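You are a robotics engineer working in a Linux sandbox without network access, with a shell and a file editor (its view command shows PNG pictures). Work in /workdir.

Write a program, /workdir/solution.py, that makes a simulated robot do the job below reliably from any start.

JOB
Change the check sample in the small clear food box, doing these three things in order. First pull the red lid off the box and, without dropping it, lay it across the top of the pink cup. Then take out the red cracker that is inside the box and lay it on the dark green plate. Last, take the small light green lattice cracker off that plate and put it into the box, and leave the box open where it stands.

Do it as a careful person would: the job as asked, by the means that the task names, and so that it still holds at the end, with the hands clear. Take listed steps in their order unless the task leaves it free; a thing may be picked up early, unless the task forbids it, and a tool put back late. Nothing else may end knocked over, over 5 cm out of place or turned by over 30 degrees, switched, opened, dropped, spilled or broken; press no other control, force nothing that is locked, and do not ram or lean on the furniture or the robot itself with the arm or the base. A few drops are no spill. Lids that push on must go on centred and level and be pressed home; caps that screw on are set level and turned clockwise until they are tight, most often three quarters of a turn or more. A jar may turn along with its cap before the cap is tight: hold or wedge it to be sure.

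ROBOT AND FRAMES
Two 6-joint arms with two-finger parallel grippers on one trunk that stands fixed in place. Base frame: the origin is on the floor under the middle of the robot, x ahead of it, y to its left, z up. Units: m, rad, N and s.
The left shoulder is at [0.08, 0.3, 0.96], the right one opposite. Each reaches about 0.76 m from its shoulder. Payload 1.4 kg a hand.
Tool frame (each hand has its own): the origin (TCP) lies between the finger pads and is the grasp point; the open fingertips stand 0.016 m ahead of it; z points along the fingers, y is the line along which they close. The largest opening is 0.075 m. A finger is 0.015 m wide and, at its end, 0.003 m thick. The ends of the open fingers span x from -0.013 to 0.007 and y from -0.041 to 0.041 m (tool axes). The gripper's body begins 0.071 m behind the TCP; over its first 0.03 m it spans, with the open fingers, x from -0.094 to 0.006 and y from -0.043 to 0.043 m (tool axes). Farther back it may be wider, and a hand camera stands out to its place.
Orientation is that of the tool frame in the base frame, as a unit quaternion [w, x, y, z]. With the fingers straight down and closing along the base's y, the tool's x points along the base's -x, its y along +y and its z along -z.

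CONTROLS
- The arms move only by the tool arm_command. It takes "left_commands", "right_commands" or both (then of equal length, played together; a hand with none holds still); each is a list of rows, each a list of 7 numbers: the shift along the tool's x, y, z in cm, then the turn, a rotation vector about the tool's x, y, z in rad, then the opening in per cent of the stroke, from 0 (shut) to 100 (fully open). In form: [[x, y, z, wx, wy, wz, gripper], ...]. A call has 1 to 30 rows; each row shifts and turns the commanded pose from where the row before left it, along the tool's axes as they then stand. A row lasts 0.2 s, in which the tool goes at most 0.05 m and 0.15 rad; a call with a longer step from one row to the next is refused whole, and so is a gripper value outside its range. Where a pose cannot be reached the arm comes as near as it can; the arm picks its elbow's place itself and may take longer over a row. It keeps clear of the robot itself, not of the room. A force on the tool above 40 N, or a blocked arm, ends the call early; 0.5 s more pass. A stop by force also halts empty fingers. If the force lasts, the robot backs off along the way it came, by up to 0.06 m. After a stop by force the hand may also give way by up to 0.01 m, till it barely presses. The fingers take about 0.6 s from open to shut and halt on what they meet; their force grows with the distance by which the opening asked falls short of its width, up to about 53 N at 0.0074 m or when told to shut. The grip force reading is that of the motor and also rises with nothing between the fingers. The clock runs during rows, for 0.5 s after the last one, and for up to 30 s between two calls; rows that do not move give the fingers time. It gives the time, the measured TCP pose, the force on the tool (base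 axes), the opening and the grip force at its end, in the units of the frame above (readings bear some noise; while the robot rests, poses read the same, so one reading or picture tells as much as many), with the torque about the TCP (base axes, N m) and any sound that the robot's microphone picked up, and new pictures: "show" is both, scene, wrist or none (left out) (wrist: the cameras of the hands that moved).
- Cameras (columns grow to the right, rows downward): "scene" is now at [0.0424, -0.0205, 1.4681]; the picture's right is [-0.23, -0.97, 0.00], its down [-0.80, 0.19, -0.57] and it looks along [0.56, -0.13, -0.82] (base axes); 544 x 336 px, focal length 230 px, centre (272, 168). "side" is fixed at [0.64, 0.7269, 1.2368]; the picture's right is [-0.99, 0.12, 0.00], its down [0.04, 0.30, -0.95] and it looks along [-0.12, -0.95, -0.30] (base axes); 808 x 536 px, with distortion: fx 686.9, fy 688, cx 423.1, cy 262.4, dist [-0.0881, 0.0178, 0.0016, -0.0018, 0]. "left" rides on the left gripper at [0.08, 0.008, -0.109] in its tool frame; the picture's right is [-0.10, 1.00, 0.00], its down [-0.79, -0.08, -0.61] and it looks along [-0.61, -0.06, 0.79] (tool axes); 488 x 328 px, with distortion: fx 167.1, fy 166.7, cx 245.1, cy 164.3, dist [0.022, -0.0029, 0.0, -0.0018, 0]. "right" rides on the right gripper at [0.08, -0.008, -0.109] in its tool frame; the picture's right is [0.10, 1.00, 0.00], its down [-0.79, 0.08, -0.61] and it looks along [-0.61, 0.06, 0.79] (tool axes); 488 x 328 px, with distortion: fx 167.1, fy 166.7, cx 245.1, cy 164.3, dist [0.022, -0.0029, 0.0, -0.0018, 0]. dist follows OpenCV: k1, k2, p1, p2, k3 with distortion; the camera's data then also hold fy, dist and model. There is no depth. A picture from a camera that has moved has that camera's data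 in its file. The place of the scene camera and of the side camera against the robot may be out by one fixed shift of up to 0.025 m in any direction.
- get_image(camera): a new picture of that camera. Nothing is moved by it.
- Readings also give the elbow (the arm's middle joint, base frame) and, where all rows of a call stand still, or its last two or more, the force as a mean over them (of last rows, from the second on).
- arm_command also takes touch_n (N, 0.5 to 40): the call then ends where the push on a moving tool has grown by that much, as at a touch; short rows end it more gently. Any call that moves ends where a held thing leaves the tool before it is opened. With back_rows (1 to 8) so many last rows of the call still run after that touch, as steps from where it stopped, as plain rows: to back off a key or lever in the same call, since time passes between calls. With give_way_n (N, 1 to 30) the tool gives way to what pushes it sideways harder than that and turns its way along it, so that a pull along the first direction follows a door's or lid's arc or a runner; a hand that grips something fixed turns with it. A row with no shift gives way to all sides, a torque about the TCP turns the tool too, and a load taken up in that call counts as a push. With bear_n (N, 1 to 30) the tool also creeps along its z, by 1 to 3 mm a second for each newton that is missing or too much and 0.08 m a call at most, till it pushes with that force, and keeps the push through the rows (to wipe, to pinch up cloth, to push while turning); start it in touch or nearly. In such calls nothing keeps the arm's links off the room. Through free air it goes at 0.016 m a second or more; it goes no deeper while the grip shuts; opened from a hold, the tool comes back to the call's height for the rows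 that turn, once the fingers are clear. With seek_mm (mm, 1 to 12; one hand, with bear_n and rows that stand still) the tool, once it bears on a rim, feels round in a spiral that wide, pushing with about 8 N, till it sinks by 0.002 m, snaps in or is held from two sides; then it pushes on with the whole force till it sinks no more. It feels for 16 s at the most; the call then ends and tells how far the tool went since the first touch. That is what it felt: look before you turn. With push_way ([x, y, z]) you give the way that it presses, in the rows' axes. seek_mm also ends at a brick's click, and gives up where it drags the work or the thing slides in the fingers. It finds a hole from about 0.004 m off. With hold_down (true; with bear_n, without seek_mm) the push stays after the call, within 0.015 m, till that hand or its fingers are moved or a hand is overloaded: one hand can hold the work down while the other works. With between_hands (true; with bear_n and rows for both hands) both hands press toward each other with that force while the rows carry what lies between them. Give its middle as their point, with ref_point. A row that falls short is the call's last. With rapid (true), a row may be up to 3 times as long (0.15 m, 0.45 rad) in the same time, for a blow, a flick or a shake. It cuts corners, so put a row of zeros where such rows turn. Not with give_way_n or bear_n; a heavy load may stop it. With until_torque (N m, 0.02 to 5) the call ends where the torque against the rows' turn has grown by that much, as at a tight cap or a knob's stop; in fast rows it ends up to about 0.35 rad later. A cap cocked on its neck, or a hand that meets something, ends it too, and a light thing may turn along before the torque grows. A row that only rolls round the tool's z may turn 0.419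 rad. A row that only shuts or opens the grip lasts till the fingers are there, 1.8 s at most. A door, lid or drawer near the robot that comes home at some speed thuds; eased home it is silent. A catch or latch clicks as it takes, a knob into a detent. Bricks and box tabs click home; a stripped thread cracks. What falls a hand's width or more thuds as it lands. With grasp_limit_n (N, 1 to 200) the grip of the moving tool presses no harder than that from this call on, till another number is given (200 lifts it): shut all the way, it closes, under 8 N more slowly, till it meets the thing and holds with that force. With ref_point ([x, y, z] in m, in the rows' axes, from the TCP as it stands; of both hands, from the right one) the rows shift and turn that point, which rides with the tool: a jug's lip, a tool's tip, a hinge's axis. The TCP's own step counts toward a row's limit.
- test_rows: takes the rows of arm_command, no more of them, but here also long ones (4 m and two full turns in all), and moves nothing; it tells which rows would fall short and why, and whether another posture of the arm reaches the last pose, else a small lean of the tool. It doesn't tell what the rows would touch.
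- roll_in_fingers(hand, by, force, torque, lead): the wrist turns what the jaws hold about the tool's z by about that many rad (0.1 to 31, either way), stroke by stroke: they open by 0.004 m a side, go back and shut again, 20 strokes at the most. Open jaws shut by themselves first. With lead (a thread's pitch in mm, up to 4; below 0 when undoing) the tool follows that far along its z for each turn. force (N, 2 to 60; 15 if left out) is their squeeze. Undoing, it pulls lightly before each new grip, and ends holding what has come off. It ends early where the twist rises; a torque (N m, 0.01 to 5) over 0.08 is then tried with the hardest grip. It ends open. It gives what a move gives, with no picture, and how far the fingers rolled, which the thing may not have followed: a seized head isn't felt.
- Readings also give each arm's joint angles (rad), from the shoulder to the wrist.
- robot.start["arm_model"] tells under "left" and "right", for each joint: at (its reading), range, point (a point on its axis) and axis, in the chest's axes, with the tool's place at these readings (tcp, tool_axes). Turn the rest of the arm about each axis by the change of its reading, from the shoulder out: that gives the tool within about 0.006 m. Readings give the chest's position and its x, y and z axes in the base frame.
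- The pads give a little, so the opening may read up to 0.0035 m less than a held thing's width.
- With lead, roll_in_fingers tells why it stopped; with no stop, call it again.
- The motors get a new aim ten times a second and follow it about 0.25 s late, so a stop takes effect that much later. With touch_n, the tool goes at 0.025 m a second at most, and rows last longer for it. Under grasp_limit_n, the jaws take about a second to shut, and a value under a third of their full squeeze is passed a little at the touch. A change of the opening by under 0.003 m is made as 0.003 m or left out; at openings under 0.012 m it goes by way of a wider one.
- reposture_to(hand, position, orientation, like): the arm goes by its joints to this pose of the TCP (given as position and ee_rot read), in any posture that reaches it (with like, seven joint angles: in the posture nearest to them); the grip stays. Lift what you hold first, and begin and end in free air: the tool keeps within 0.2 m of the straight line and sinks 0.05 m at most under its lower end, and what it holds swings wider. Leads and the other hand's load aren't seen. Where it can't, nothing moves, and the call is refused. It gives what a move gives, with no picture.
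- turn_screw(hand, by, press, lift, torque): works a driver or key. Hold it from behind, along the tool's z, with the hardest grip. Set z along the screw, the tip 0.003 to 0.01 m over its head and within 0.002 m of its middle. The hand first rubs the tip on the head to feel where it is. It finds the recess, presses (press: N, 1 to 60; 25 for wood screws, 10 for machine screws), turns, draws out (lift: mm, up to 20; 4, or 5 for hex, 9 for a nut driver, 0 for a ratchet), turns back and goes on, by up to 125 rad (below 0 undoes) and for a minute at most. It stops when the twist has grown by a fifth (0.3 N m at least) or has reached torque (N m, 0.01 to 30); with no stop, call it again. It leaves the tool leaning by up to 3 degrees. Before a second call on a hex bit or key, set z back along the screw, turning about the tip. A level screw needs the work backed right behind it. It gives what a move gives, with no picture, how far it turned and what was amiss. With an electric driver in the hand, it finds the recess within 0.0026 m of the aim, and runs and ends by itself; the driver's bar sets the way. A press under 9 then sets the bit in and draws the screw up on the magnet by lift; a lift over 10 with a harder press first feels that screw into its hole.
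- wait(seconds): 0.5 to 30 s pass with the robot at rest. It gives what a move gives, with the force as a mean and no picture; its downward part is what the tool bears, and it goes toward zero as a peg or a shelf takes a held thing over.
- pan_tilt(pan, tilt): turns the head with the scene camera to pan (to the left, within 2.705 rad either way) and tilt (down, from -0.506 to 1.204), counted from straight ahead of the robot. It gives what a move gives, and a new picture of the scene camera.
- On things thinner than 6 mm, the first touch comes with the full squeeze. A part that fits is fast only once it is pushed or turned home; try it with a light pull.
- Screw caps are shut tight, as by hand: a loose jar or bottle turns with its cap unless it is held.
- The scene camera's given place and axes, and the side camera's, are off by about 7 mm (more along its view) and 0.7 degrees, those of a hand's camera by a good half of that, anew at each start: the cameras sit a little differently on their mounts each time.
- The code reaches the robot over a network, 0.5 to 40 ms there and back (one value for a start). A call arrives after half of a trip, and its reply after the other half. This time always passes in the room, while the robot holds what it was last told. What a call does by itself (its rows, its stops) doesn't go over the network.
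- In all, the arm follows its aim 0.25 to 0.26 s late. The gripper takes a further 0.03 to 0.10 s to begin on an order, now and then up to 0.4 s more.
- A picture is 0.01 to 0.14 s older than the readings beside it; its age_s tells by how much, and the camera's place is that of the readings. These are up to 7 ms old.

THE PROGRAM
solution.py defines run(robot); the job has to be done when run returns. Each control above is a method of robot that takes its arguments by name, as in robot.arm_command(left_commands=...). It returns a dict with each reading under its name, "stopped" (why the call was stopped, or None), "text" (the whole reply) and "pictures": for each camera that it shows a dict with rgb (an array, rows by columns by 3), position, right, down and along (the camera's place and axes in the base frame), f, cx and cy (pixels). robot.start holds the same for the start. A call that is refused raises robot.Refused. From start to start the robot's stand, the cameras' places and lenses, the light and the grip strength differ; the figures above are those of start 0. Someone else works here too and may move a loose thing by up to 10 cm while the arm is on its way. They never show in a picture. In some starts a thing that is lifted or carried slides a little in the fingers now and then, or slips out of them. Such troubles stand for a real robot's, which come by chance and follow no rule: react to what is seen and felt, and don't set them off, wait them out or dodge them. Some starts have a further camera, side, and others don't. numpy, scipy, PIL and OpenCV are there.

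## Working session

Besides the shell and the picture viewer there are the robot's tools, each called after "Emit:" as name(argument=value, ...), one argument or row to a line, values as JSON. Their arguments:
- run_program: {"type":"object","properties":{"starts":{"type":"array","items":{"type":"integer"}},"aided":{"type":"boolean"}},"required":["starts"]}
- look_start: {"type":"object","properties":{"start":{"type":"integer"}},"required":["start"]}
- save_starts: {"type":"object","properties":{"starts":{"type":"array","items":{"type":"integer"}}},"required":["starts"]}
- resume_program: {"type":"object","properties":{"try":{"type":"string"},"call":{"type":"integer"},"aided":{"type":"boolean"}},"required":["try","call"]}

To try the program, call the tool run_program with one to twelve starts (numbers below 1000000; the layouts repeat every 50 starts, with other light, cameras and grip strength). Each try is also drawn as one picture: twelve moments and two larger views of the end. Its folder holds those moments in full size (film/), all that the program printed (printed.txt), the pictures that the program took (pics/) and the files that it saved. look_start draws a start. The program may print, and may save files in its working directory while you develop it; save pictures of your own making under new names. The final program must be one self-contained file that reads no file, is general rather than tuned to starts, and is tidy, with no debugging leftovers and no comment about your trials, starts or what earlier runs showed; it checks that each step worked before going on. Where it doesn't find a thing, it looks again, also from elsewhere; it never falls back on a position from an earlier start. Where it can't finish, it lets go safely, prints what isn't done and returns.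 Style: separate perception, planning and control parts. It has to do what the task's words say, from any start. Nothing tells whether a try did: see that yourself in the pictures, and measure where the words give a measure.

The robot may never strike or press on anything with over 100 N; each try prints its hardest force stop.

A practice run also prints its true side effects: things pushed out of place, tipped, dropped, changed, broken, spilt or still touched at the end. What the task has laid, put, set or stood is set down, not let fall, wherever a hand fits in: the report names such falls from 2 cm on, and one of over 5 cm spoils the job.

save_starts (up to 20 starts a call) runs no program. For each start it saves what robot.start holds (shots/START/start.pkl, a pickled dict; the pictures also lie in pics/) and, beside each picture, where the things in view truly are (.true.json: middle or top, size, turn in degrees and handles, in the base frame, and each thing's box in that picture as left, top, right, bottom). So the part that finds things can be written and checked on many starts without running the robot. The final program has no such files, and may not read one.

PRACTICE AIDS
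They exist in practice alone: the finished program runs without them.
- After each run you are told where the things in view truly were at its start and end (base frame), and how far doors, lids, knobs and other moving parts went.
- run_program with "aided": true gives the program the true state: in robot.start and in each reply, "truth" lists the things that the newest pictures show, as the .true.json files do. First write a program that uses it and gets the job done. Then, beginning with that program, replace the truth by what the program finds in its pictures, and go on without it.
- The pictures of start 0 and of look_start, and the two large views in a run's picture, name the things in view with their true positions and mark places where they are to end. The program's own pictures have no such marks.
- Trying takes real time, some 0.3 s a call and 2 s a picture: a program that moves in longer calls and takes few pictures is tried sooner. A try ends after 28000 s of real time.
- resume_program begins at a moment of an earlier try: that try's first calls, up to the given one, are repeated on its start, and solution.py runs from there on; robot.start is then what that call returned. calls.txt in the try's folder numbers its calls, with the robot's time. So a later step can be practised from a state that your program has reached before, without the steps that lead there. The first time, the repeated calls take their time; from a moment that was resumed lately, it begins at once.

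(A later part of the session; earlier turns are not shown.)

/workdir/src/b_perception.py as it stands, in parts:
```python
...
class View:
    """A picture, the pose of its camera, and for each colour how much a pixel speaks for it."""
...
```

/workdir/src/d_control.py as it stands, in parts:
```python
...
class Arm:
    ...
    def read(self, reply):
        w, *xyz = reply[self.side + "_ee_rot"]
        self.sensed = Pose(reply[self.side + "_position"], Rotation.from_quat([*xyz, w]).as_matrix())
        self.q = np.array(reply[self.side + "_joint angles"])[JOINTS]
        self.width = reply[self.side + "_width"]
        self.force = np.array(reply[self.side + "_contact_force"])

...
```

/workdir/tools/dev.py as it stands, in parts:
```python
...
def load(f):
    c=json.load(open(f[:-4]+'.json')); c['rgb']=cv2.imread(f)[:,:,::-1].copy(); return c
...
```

```bash
cd /workdir && cat src/e_job.py src/z_dev.py exp/p5.py
```

```text
# ----------------------------------------------------------------------------------------- job

class Job:
    def __init__(self, robot):
        self.robot = robot
        self.left, self.right = Arm(robot, "left"), Arm(robot, "right")
        self.room = Room()

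    def look(self, arm, lid_leeway=None, doubt=None):
        view = arm.view()
        arm.correct(self.room.update(view, arm.doubt() if doubt is None else doubt, arm.pose.p, lid_leeway))
        if self.room.seen:
            arm.last_look = arm.q
        return view

    def take_bearings(self, arm, doubt, things, radius):
        view = arm.view()
        step = self.room.take_bearings(view, doubt, arm.pose.p, things, radius)
        if step is not None:
            arm.correct(step)
        return view

    def find_things(self):
        room = self.room
        if not survey(View(self.robot.start["pictures"]["scene"]), room.lid, room.cup, room.plate):
            raise Trouble("the box, the cup and the plate were not all found")
        room.table = room.plate.pose.p[2]

    def take_up_box(self):
        left, right, room = self.left, self.right, self.room
        lid = room.lid
        right.move(right.pose.shifted([-0.02, 0, 0.06]))
        right.swing(clasp_pose(upright(lid.pose.p, -18), 0.055, 0.125, 34), CAMERA_UP_POSTURE)
        self.look(right, doubt=leeway(xy=0.03, z=0.02, lean=3, yaw=3))
        room.shift_all(-0.6 * right.shift)
        right.correct(np.r_[-0.6 * right.shift, 0, 0, 0])
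        self.home = lid.pose
        self.handover = plan_clasp(right, self.home, HANDOVER_HEIGHT)
        left.jaws = 0.045
        left.swing(pinch_pose(lid.pose.shifted(-0.03 * X), -70, 0.07, 0.10), LEVEL_POSTURE)
        self.take_bearings(left, left.doubt(), [lid, room.cup, room.plate], 0.042)
        heading = plan_pinch(left, lid.pose, self.handover)
        for gap, height in ((0.04, 0.015), (0.02, 0)):
            left.settle(pinch_pose(lid.pose, heading, gap, height), 0.003)
            self.sight_left_fingers(0.018)
            self.take_bearings(left, leeway(xy=0.0005, z=0.008, lean=0.1, yaw=0.1), [lid], 0)
            self.sight_left_fingers(0.006)
        left.settle(pinch_pose(lid.pose, heading, 0.012))
        for push in (0.001, 0.004, 0.007):
            before = lid.pose
            left.settle(pinch_pose(lid.pose, heading, -push), speed=0.3)
            self.look(right)
            if (before.inverse() @ lid.pose).p[1] < -0.0007:
                break
        left.set_jaws(0)
        self.grip = lid.pose.inverse() @ left.pose
        room.lid_carried = True
        left.move(left.pose.shifted(0.015 * UP), 0.5)
        left.settle(self.handover @ self.grip, 0.003, 0.5)
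        self.watch_lid()

    def sight_left_fingers(self, radius):
        view = self.look(self.right)
        shift = find_other_fingers(view, self.left.pose, self.left.width, radius, self.room.lid)
        if shift is not None:
            self.left.correct(np.r_[shift, 0, 0, 0])
        return shift

    def watch_lid(self, spread=leeway(xy=0.01, z=0.01, lean=4, yaw=4)):
        lid = self.room.lid
        lid.pose = self.left.pose @ self.grip.inverse()
        self.look(self.right, spread)
        self.grip = lid.pose.inverse() @ self.left.pose

    def clasp_box(self):
        left, right, lid = self.left, self.right, self.room.lid
        steady = leeway(xy=0.002, z=0.002, lean=0.4, yaw=1)
        for back, height in ((0.06, 0.05), (0.032, 0), (0.018, 0)):
            right.settle(clasp_pose(lid.pose, back, height), 0.003 if back > 0.02 else 0.001)
            self.watch_lid(steady)
        for _ in range(3):
            right.settle(clasp_pose(lid.pose), speed=0.3)
            self.watch_lid(steady)
            if (lid.pose.inverse() @ right.pose @ FINGERTIP)[0] > CLASP_SPOT[0] - 0.002:
                break
        right.set_jaws(0)
        self.watch_lid(steady)
        self.clasp = lid.pose.inverse() @ right.pose

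    def pull_lid(self):
        left, right, box = self.left, self.right, self.room.lid.pose
        way = box.R @ [0.05, 0.2, 1]
        points = {left: np.array([0, 0, 0.012]), right: np.array([0, -0.025, 0.01])}
        rest = {arm: (arm.q, arm.aim()) for arm in (left, right)}
        for force in range(6, 37, 2):
            reply = drive({arm: aim + arm.links.yielding(q, force * way * (1 if arm is left else -1), points[arm])
                           for arm, (q, aim) in rest.items()}, 0.3)
            print('pull', force, left.force, right.force, left.width, right.width, mm(right.pose.inverse() @ left.pose.p))
            if "pop" in reply["text"] or reply["stopped"]:
                say('pop' if "pop" in reply["text"] else reply["stopped"], force)
                break
        drive({arm: aim for arm, (q, aim) in rest.items()}, 0.5)

    def peel_lid(self):
        left, right, lid = self.left, self.right, self.room.lid
        box = right.pose @ self.clasp.inverse()
        hand, held = left.pose.shifted(0.008 * UP), right.pose.shifted(0.008 * UP)
        for roll in (12.5, 15, 18, 21):
            rolled = held.turned(about(box.R[:, 0], roll), hand @ FINGERTIP)
            for _ in range(2):
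                drive({left: left.aim_for(hand.shifted(box.R @ [0, 0.002, 0.002])), right: right.aim_for(rolled)}, 0.4)
            for _ in range(2):
                left.move(hand.shifted(box.R @ [0, 0.016, 0.002]), 0.4)
            self.watch_lid(leeway(xy=0.005, z=0.002, lean=1, yaw=1))
            slide = self.clasp @ right.pose.inverse() @ lid.pose @ [-0.03, 0.045, 0.06]
            print('roll', roll, 'slide', slide * 1e3, 'kin', self.clasp @ right.pose.inverse() @ left.pose @ FINGERTIP * 1e3, tru('food box', 'red'))
            if slide[1] > 0.045 + 0.007:
                break
        else:
            raise Trouble("the lid does not come free")
        left.move(hand.shifted(box.R @ [0, 0.017, 0.015]), 0.4)
        right.move(held, 0.5)
        self.watch_lid(leeway(xy=0.005, z=0.002, lean=1, yaw=1))

    def set_box_back(self):
        left, right, lid = self.left, self.right, self.room.lid
        self.box = plan_clasp(right, self.home, 0)
        for height, gap in ((0.02, 0.014), (0.007, 0.012)):
            box = self.box.shifted(height * UP)
            for _ in range(2):
                drive({left: left.aim_for(box @ Pose([0, 0.014, gap]) @ self.grip), right: right.aim_for(box @ self.clasp)}, 0.4)
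            self.watch_lid(leeway(xy=0.005, z=0.002, lean=1, yaw=1))
        peek('down')
        right.set_jaws(STROKE)
        held = right.pose
        right.move(held.shifted(self.box.R @ [-0.02, 0, 0.001]), 0.3)
        peek('back')
        right.move(held.shifted(self.box.R @ [-0.06, 0, 0.03]), 0.5)
        left.move(left.pose.shifted(self.box.R @ [0, 0.003, 0.025]), 0.4)
        left.move(left.pose.shifted(self.box.R @ [0.02, 0.01, 0.04]), 0.5)

    def lay_lid(self):
        left, right, room = self.left, self.right, self.room
        right.move(clasp_pose(self.box, 0.06, 0.13, 34))
        right.move(at_fingertips(room.cup.pose.p + [-0.2, 0, 0.16], tool_axes(-14, 28, 180)))
        self.watch_lid()
        yaw = plan_lid_yaw(left, self.grip, room.cup.pose, self.box)
        for height in (0.035, 0.015):
            left.settle(lid_on_cup(room.cup.pose, yaw, height) @ self.grip, 0.002, 0.6)
            self.watch_lid()
        left.settle(lid_on_cup(room.cup.pose, yaw, 0.008) @ self.grip, 0.001, 0.4)
        left.move(lid_on_cup(room.cup.pose, yaw, -0.002) @ self.grip, 0.3)
        self.watch_lid()
        left.set_jaws(0.034)
        left.move(left.pose.shifted(room.lid.pose.R @ [0, 0.03, 0]), 0.4)
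        self.look(right, leeway(xy=0.01, z=0.01, lean=4, yaw=4))


STEPS = ["find_things", "take_up_box", "clasp_box", "pull_lid", "peel_lid", "set_box_back", "lay_lid"]


def run(robot):
    job = Job(robot)
    for step in STEPS:
        getattr(job, step)()


# ---- development harness (not part of the final program)
import pickle, os, functools
np.set_printoptions(precision=1, suppress=True, linewidth=200)
say = print
def print(*a):
    with open('log.txt', 'a') as f: say(*a, file=f)
class Spy:
    def __init__(s, robot): s.r = robot; s.n = 0; s.truth = {}; s.start = robot.start; s.Refused = robot.Refused; s.t = 0; s.note(robot.start)
    def note(s, r):
        for t in r.get('truth') or []:
            n = t['name']
            if n == 'cracker': n = 'red' if max(t['size'][:2]) > 0.0295 else 'green'
            s.truth[n] = t
        s.t = r.get('time_s', s.t)
        for l in r['text'].split('\n'):
            if any(k in l for k in ('reach', 'stopped', 'heard')): print(f'   ![{s.n}]', l[:190])
    def __getattr__(s, k):
        def f(**kw):
            r = getattr(s.r, k)(**kw); s.n += 1; s.note(r); return r
        return f
SPY = None; BOTH = 0
def mm(v): return np.asarray(v) * 1e3
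def tru(*names):
    return ' '.join(f"{n}*{np.round(mm(t['centre'])).astype(int)} y{t['yaw']:.0f} t{t['tilt']}" for n in names for t in [SPY.truth.get(n)] if t)
def peek(tag):
    if not SPY.truth: return
    SPY.get_image(camera='scene'); T = SPY.truth; j = SPY.job
    print(f'  [{SPY.n}] peek', tag, tru('lid', 'food box', 'red'), 'foot', T.get('food box', {}).get('foot_top_z'), 'Rtip', mm(j.right.pose @ FINGERTIP), j.right.force, j.right.width)
def wrap(cls, name, after):
    f = getattr(cls, name)
    @functools.wraps(f)
    def g(self, *a, **k):
        n = SPY.n; r = f(self, *a, **k); after(self, r, n, *a, **k); return r
    setattr(cls, name, g)
def overlay(v, items, name, sc=2):
    im = cv2.resize(v.rgb[..., ::-1].astype(np.uint8), None, fx=sc, fy=sc, interpolation=cv2.INTER_CUBIC)
    for th, pose in items:
        pts, px, n = outline(v, v.pose, th, pose)
        if not len(px): continue
        for p, k in zip(px, find_edges(v, th.colour, px, n, 2)):
            if abs(p).max() < 2000: cv2.circle(im, tuple(int(x) for x in (p + .5) * sc), 1, (255, 255, 0) if abs(k) < 1.2 else (255, 0, 255), -1)
    cv2.imwrite(name, im)
def _look(j, r, n, arm, *a, **k):
    overlay(r, [(t, t.pose) for t in (j.room.lid, j.room.cup, j.room.plate)] + [(make_fingers(h.width), h.pose) for h in (j.left, j.right)], f'o{SPY.n:03d}.jpg')
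    L = j.room.lid.pose
    print(f"[{SPY.n}] look {arm.side[0]} err {mm(arm.shift)} {np.degrees(rotation_vector(arm.twist))} seen {''.join(sorted(t.name.split()[1][0] for t in j.room.seen))} lid {mm(L @ [0,0,LID_MIDDLE])} y{L.yaw:.1f} t{L.lean:.1f} tip {mm(L.inverse() @ arm.pose @ FINGERTIP)} {tru('lid')}")
def _settle(arm, r, n, goal, *a, **k):
    m = goal.step_to(arm.pose); print(f"[{SPY.n}] settle {arm.side[0]} n{SPY.n-n} miss {mm(m[:3])} {np.degrees(m[3:])} q {np.round(arm.q,2).tolist()}")
def _jaws(arm, r, n, *a, **k): print(f"[{SPY.n}] jaws {arm.side[0]} {arm.width}")
def _sight(j, r, n, *a, **k): print('      sight', None if r is None else mm(r), 'tip', mm(j.room.lid.pose.inverse() @ j.left.pose @ FINGERTIP))
_drive = drive
def drive(aims, speed=1.0):
    r = _drive(aims, speed)
    if len(aims) == 2 and BOTH: print(f"[{SPY.n}] both", *[f"{a.side[0]} {mm(a.pose.p)} F{a.force} w{a.width} lead{np.round(a.aim()-a.q,2).tolist()}" for a in aims])
    return r
wrap(Job, 'look', _look); wrap(Job, 'take_bearings', _look); wrap(Arm, 'settle', _settle); wrap(Arm, 'set_jaws', _jaws); wrap(Job, 'sight_left_fingers', _sight)
def _state(job):
    P = lambda o: {k: v for k, v in o.__dict__.items() if k not in ('robot',)}
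    return P(job)
class _Pk(pickle.Pickler):
    def persistent_id(s, o):
        if isinstance(o, Spy): return 'spy'
        if isinstance(o, type) and o.__name__ in globals() and globals()[o.__name__] is o and o.__module__ == Job.__module__: return o.__name__
class _Un(pickle.Unpickler):
    def persistent_load(s, k): return SPY if k == 'spy' else globals()[k]
def run(robot):
    global SPY
    SPY = Spy(robot); steps = list(STEPS)
    if RESUME:
        job, SPY.n = _Un(open(f'/workdir/runs/{RESUME[0]}/{RESUME[1]}.pkl', 'rb')).load(); steps = steps[steps.index(RESUME[1]):]
    else: job = Job(SPY)
    SPY.job = job
    for step in steps:
        if step == UNTIL: break
        print(f'== {step} call {SPY.n} t {SPY.t}'); _Pk(open(step + '.pkl', 'wb')).dump((job, SPY.n))
        try: getattr(job, step)()
        except Trouble as e: say('TROUBLE', step, e); print('TROUBLE', e); peek('end'); break
        if SPY.truth and PEEK:
            SPY.get_image(camera='scene'); 'side' in robot.start['pictures'] and SPY.get_image(camera='side'); print('   ', tru('lid', 'food box', 'red', 'green', 'plastic cup', 'side plate'))

DOWN_POSTURE = np.array([0.5, 0.9, 1.2, 0.9, 1.4, -0.5])
def tips(place, axes): return Pose(np.asarray(place) - axes @ [0, 0, 0.014], axes)
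def crack(self):
    right, left, room = self.right, self.left, self.room
    left.move(left.pose.shifted([-0.03, 0.06, 0.05]))
    left.move(pinch_pose(self.box, -66, 0.11, 0.10))
    plate, box = room.plate.pose, self.box
    right.move(right.pose.shifted([-0.02, -0.04, 0.04]))
    right.swing(tips(plate.p + [-0.03, 0, 0.16], tool_axes(50, 70)), DOWN_POSTURE); right.last_look = None
    self.look(right, leeway(xy=0.004, z=0.003, lean=1, yaw=2))
    right.jaws = 0.042
    ax = tool_axes(90 + box.yaw, 70)
    for p in (plate.p + [0, 0, 0.08], box.p + [0, -0.06, 0.10], box.p + [0, -0.01, 0.078], box.p + [0, 0, 0.035], box.p + [0, 0, 0.008]):
        right.settle(tips(p, ax)); right.view(); peek('p')
    right.set_jaws(0, 5); right.view()
    right.move(tips(box.p + [0, -0.008, 0.085], ax), 0.5); right.view(); peek('up')
    right.move(tips(plate.p + [0, -0.04, 0.09], ax), 0.7); right.view()
    right.settle(tips(plate.p + [0, -0.045, 0.012], ax), speed=0.5); right.view(); peek('down')
    right.set_jaws(0.042)
    right.move(tips(plate.p + [0, -0.045, 0.08], ax), 0.7); right.view()
    right.move(tips(box.p + [0, -0.01, 0.085], ax), 0.5); right.view()
Job.crack = crack
STEPS.append('crack')
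```

```bash
cd /workdir && cat runs/048_start0/log.txt | cut -c1-260; ls runs/048_start0 runs/048_start0/pics; cat /tmp/pl.py; cat tools/dev.py; cat tools/mont.py
```

```text
== lay_lid call 85 t 76.2
[88] look r err [1.4 5.1 4. ] [-1.4 -0.9 -0.3] seen clp lid [533.2  55.3 946.6] y-14.2 t0.5 tip [ -44.9 -114.2   80.8] lid*[531  51 940] y-14 t0
[92] settle l n4 miss [ 0.1  1.1 -1.6] [ 0.3  0.2 -0.1] q [0.27, 1.17, 1.24, -0.87, 0.75, 1.46]
[93] look r err [1.3 5.3 3.5] [-1.5 -0.8 -0.2] seen lp lid [666.3 -47.7 927.6] y9.5 t1.1 tip [-200.7   37.3  103.9] lid*[663 -51 922] y10 t1
[97] settle l n4 miss [-0.3  1.  -0.9] [-0.1  0.2 -0. ] q [0.27, 1.19, 1.25, -0.9, 0.76, 1.48]
[98] look r err [1.3 5.3 3.2] [-1.6 -0.7 -0.2] seen lp lid [665.4 -46.3 912.9] y10.2 t0.6 tip [-200.3   37.5  115. ] lid*[662 -50 909] y11 t1
[101] settle l n3 miss [ 0.2 -0.4 -0.6] [-0.   0.2  0.1] q [0.27, 1.19, 1.25, -0.89, 0.77, 1.46]
[103] look r err [1.4 5.3 3. ] [-1.7 -0.7 -0.2] seen lp lid [664.6 -46.5 902.3] y10.0 t0.9 tip [-198.4   37.5  128.1] lid*[662 -50 898] y10 t0
[104] jaws l 0.0336
[106] look r err [1.4 5.3 2.9] [-1.7 -0.7 -0.2] seen lp lid [665.2 -46.8 902.5] y10.1 t0.4 tip [-199.4   38.4  126.1] lid*[662 -50 898] y11 t0
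== crack call 106 t 98.3
[111] look r err [-2.5  4.3  4. ] [-1.6  1.   0.3] seen lp lid [665.8 -46.6 901.8] y9.9 t0.1 tip [-212.4  -98.3  121.3] lid*[662 -50 898] y11 t0
[116] settle r n5 miss [-0.9 -0.1  0.5] [ 0.1  0.  -0. ] q [0.21, 0.7, 1.21, 1.05, 1.23, -1.08]
  [118] peek p lid*[662 -50 898] y11 t0 food box*[497  27 830] y-15 t0 red*[503  34 812] y-105 t0 foot [0.8, 0.861] Rtip [ 508.6 -181.3  880.6] [-0.1 -0.1 -0.9] 0.0419
[120] settle r n2 miss [0.8 0.  0.4] [ 0.  -0.1  0.1] q [0.51, 0.94, 0.71, 1.21, 1.31, -0.77]
  [122] peek p lid*[662 -50 898] y11 t0 food box*[497  27 830] y-15 t0 red*[503  34 812] y-105 t0 foot [0.8, 0.861] Rtip [502.7 -30.4 900.5] [2.8 1.4 1. ] 0.0419
[129] settle r n7 miss [-1.1  0.  -3.7] [-0.4  0.2 -0.1] q [0.6, 1.21, 0.3, 1.35, 1.33, -0.69]
  [131] peek p lid*[662 -50 898] y11 t0 food box*[497  27 830] y-15 t0 red*[503  34 812] y-105 t0 foot [0.8, 0.861] Rtip [500.7  19.5 874.4] [ 2.6  1.2 -0.3] 0.0419
[138] settle r n7 miss [-0.8  0.6 -0.6] [ 0.  -0.1  0.1] q [0.61, 1.14, 0.59, 1.11, 1.33, -0.68]
  [140] peek p lid*[662 -50 898] y11 t0 food box*[497  27 830] y-15 t0 red*[503  34 812] y-105 t0 foot [0.8, 0.861] Rtip [501.1  30.2 834.5] [-6.5 -6.1 -2.1] 0.0419
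[147] settle r n7 miss [0.9 0.4 3.4] [ 0.2 -0.3  0. ] q [0.61, 1.14, 0.69, 1.01, 1.33, -0.68]
  [149] peek p lid*[662 -50 898] y11 t0 food box*[497  27 830] y-15 t0 red*[504  34 812] y-107 t0 foot [0.8, 0.861] Rtip [502.8  30.  811.5] [10.6  6.7  3.2] 0.0419
[150] jaws r 0.0285
  [154] peek up lid*[662 -50 898] y11 t0 food box*[499  26 830] y-15 t0 red*[504  28 872] y-116 t1 foot [0.8, 0.861] Rtip [499.2  20.6 871.6] [-1.8  0.5 -1.8] 0.0285
[157] settle r n1 miss [1.1 0.6 0.3] [ 0.3 -0.3  0.3] q [0.11, 0.74, 1.41, 0.83, 1.22, -1.19]
  [159] peek down lid*[662 -50 898] y11 t0 food box*[499  26 830] y-15 t0 red*[ 515 -217  816] y-115 t1 foot [0.8, 0.861] Rtip [ 510.7 -225.5  812.4] [-7.3  0.   1.3] 0.0285
[160] jaws r 0.0416
runs/048_start0:
calls.txt
crack.pkl
film
film.png
lay_lid.pkl
log.txt
o088.jpg
o093.jpg
o098.jpg
o103.jpg
o106.jpg
o111.jpg
pics
printed.txt
solution.py

runs/048_start0/pics:
098_side.json
098_side.png
101_right.json
101_right.png
107_right.json
107_right.png
113_right.json
113_right.png
119_right.json
119_right.png
122_right.json
122_right.png
129_right.json
129_right.png
136_right.json
136_right.png
137_scene.json
137_scene.png
140_right.json
140_right.png
141_scene.json
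141_scene.png
150_right.json
150_right.png
151_scene.json
151_scene.png
160_right.json
160_right.png
161_scene.json
161_scene.png
170_right.json
170_right.png
171_scene.json
171_scene.png
173_right.json
173_right.png
175_right.json
175_right.png
176_scene.json
176_scene.png
178_right.json
178_right.png
180_right.json
180_right.png
181_scene.json
181_scene.png
184_right.json
184_right.png
187_right.json
187_right.png
import pickle,glob,time
for f in sorted(glob.glob('/workdir/src/[a-d]_*.py')): exec(open(f).read())
np.set_printoptions(precision=2,suppress=True,linewidth=200)
st=pickle.load(open('/workdir/shots/0/start.pkl','rb'))
ch=Pose(st["chest position"], np.transpose(st["chest axes"]))
L=Linkage(st['arm_model']['left'],ch); R=Linkage(st['arm_model']['right'],ch)
DOWN=np.array([0.5,0.9,1.2,0.9,1.56,0])
def edges(op):
    z=np.linspace(0.014,-0.06,38); zs,xs,ts=np.array(FINGER_CUTS)[::-1].T
    x,t=np.interp(z,zs,xs),np.interp(z,zs,ts)
    return np.vstack([np.c_[xx,s*(op/2+tt),z] for s in (1,-1) for xx,tt in ((0*x+0.0065,t),(x,0.4*t))])
E_=edges(0.042)
def clear(p):
    q=abs(p@E_); q=q[q[:,2]<0.063]; tp=0.004*q[:,2]/0.06
    return min((0.035+tp-q[:,1]).min(),(0.070+tp-q[:,0]).min(),((0.035+0.048+1.4*tp-q[:,0]-q[:,1])/1.414).min())
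for c,yaw in [((0.5,0.03),-15),((0.45,0.13),-6),((0.5,0.08),-11),((0.41,0.08),-3),((0.45,0.03),-10),((0.45,0.08),-7)]:
  for off in (0,-0.019,0.019):
    box=upright([*c,0.8],yaw); res=[]
    for d in (0,-8,-16):
      for tau in range(4,45,4):
        for psi in (0,7,14):
          Rr=about(Y,-psi)@tool_axes(90+d,90-tau)
          p=Pose([0,off,0.007]-Rr@[0,0,0.014],Rr); cl=clear(p)
          if cl>0.0:
            q,m=R.solve(box@p,DOWN,0); res.append((min(cl,0.008)*20+min(q[2]-50*m,0.6)*0.5-0.003*psi,d,tau,psi,round(cl*1e3,1),np.round(q,2).tolist(),round(m*1e3,1)))
    res.sort(reverse=True); print(c,off,*[r[1:] for r in res[:1]],'| psi0',[r[1:] for r in res if r[3]==0][:1])
import pickle,time,sys,json,glob
for f in ('a_geometry','b_perception'): exec(open(f'/workdir/src/{f}.py').read())
np.set_printoptions(precision=1,suppress=True,linewidth=200)
def qR(q): return Rotation.from_quat([q[1],q[2],q[3],q[0]]).as_matrix()
def load(f):
    c=json.load(open(f[:-4]+'.json')); c['rgb']=cv2.imread(f)[:,:,::-1].copy(); return c
def draw(v,items,sc=2):
    im=cv2.resize(v.rgb[...,::-1].astype(np.uint8),None,fx=sc,fy=sc,interpolation=cv2.INTER_CUBIC)
    for th,pose in items:
        pts,px,n=outline(v,v.pose,th,pose); r=find_edges(v,th.colour,px,n,2)
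        for p,k in zip(px,r): cv2.circle(im,tuple(int(x) for x in (p+.5)*sc),1,(255,255,0) if abs(k)<1.2 else (255,0,255),-1)
    return im
import sys,cv2,numpy as np
# mont out cols cellwidth files[:x,y,w,h]
out=sys.argv[1]; cols=int(sys.argv[2]); W=int(sys.argv[3]); fs=sys.argv[4:]
ims=[]
for f in fs:
    n,*c=f.split(':'); i=cv2.imread(n)
    if c:
        x,y,w,h=map(int,c[0].split(',')); i=i[y:y+h,x:x+w]
    s=W/i.shape[1]
    i=cv2.resize(i,(W,int(i.shape[0]*s)),interpolation=cv2.INTER_CUBIC if s>1 else cv2.INTER_AREA)
    cv2.putText(i,n.replace('pics/','')[-30:-4],(3,12),0,0.4,(0,255,255),1)
    ims.append(i)
h=max(i.shape[0] for i in ims)
rows=(len(ims)+cols-1)//cols
M=np.zeros((rows*h,cols*W,3),np.uint8)
for k,i in enumerate(ims): M[k//cols*h:k//cols*h+i.shape[0],k%cols*W:k%cols*W+W]=i
cv2.imwrite(out,M)
```

```bash
cd /workdir/runs/048_start0/pics && python3 /workdir/tools/mont.py /workdir/view/a.png 3 600 119_right.png 122_right.png 129_right.png 136_right.png 140_right.png 150_right.png 160_right.png 170_right.png 173_right.png 175_right.png 184_right.png 187_right.png
```

```text
(no output)
```

View /workdir/view/a.png

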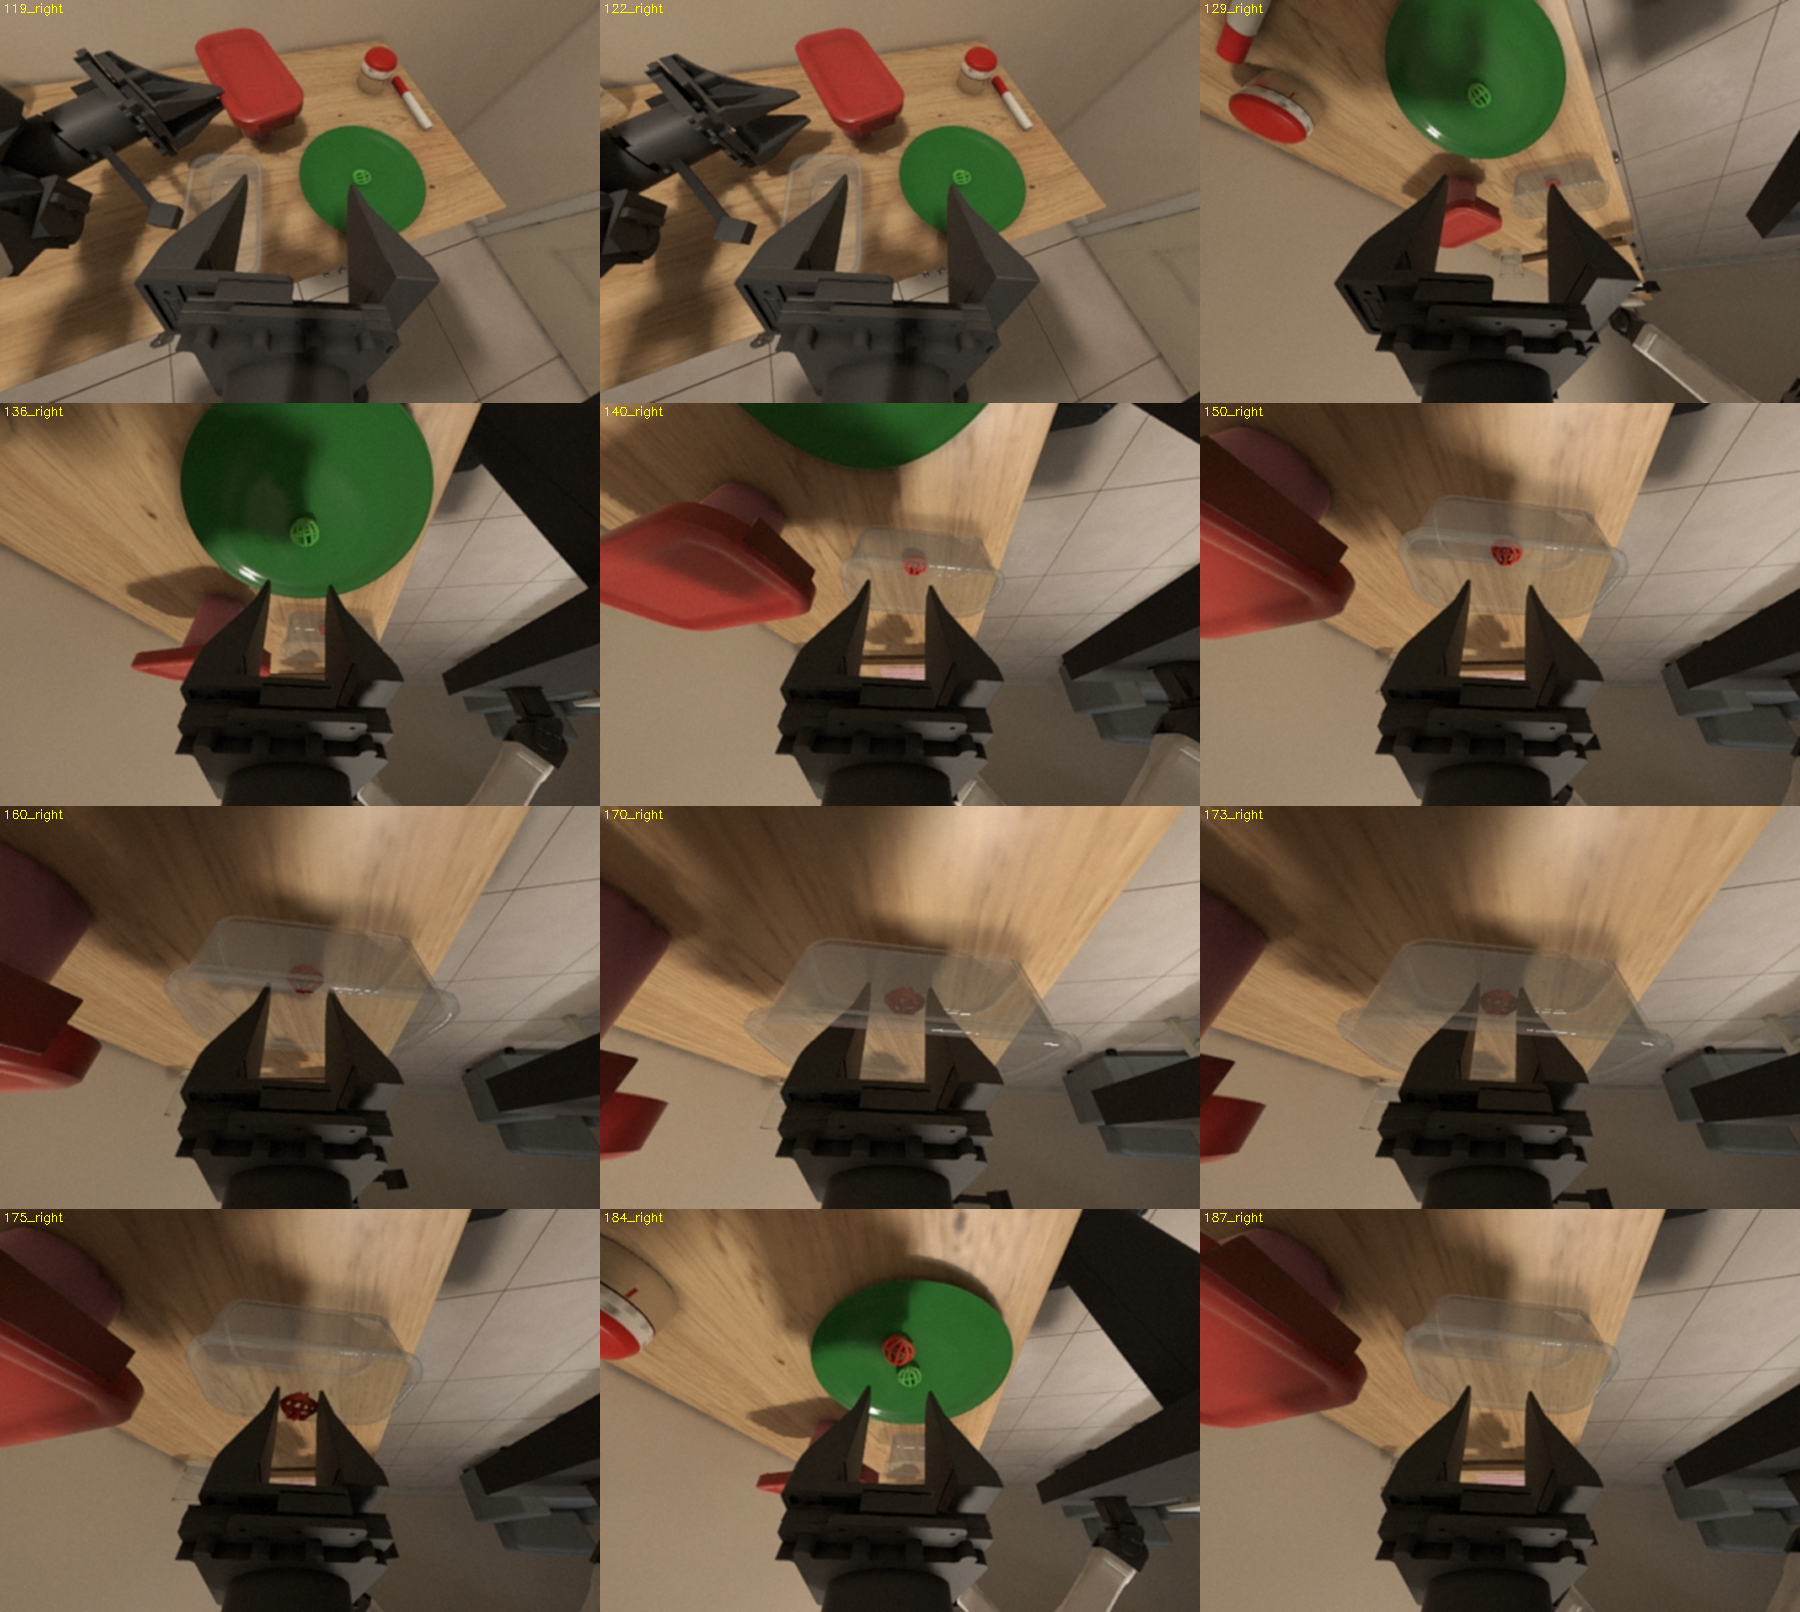

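```bash
cd /workdir && cat > /tmp/c1.py <<'E'
exec(open('/workdir/tools/dev.py').read())
rows=[]
for n in ('119_right','140_right','150_right','187_right','137_scene'):
    v=View(load(f'/workdir/runs/048_start0/pics/{n}.png'))
    s=v.smooth
    sat=np.log(s[...,0]/s[...,2])
    lg=np.log(s.sum(2))
    a=v.rgb[...,::-1].astype(np.uint8)
    b=cv2.applyColorMap(np.clip(sat*255/1.0,0,255).astype(np.uint8),cv2.COLORMAP_TURBO)
    c=cv2.applyColorMap(np.clip((v.tint+0.3)*255/0.9,0,255).astype(np.uint8),cv2.COLORMAP_TURBO)
    r=np.hstack([a,b,c]); rows.append(cv2.resize(r,(1700,380)))
cv2.imwrite('view/a.png',np.vstack(rows))
E
python3 /tmp/c1.py
```

```text
(no output)
```

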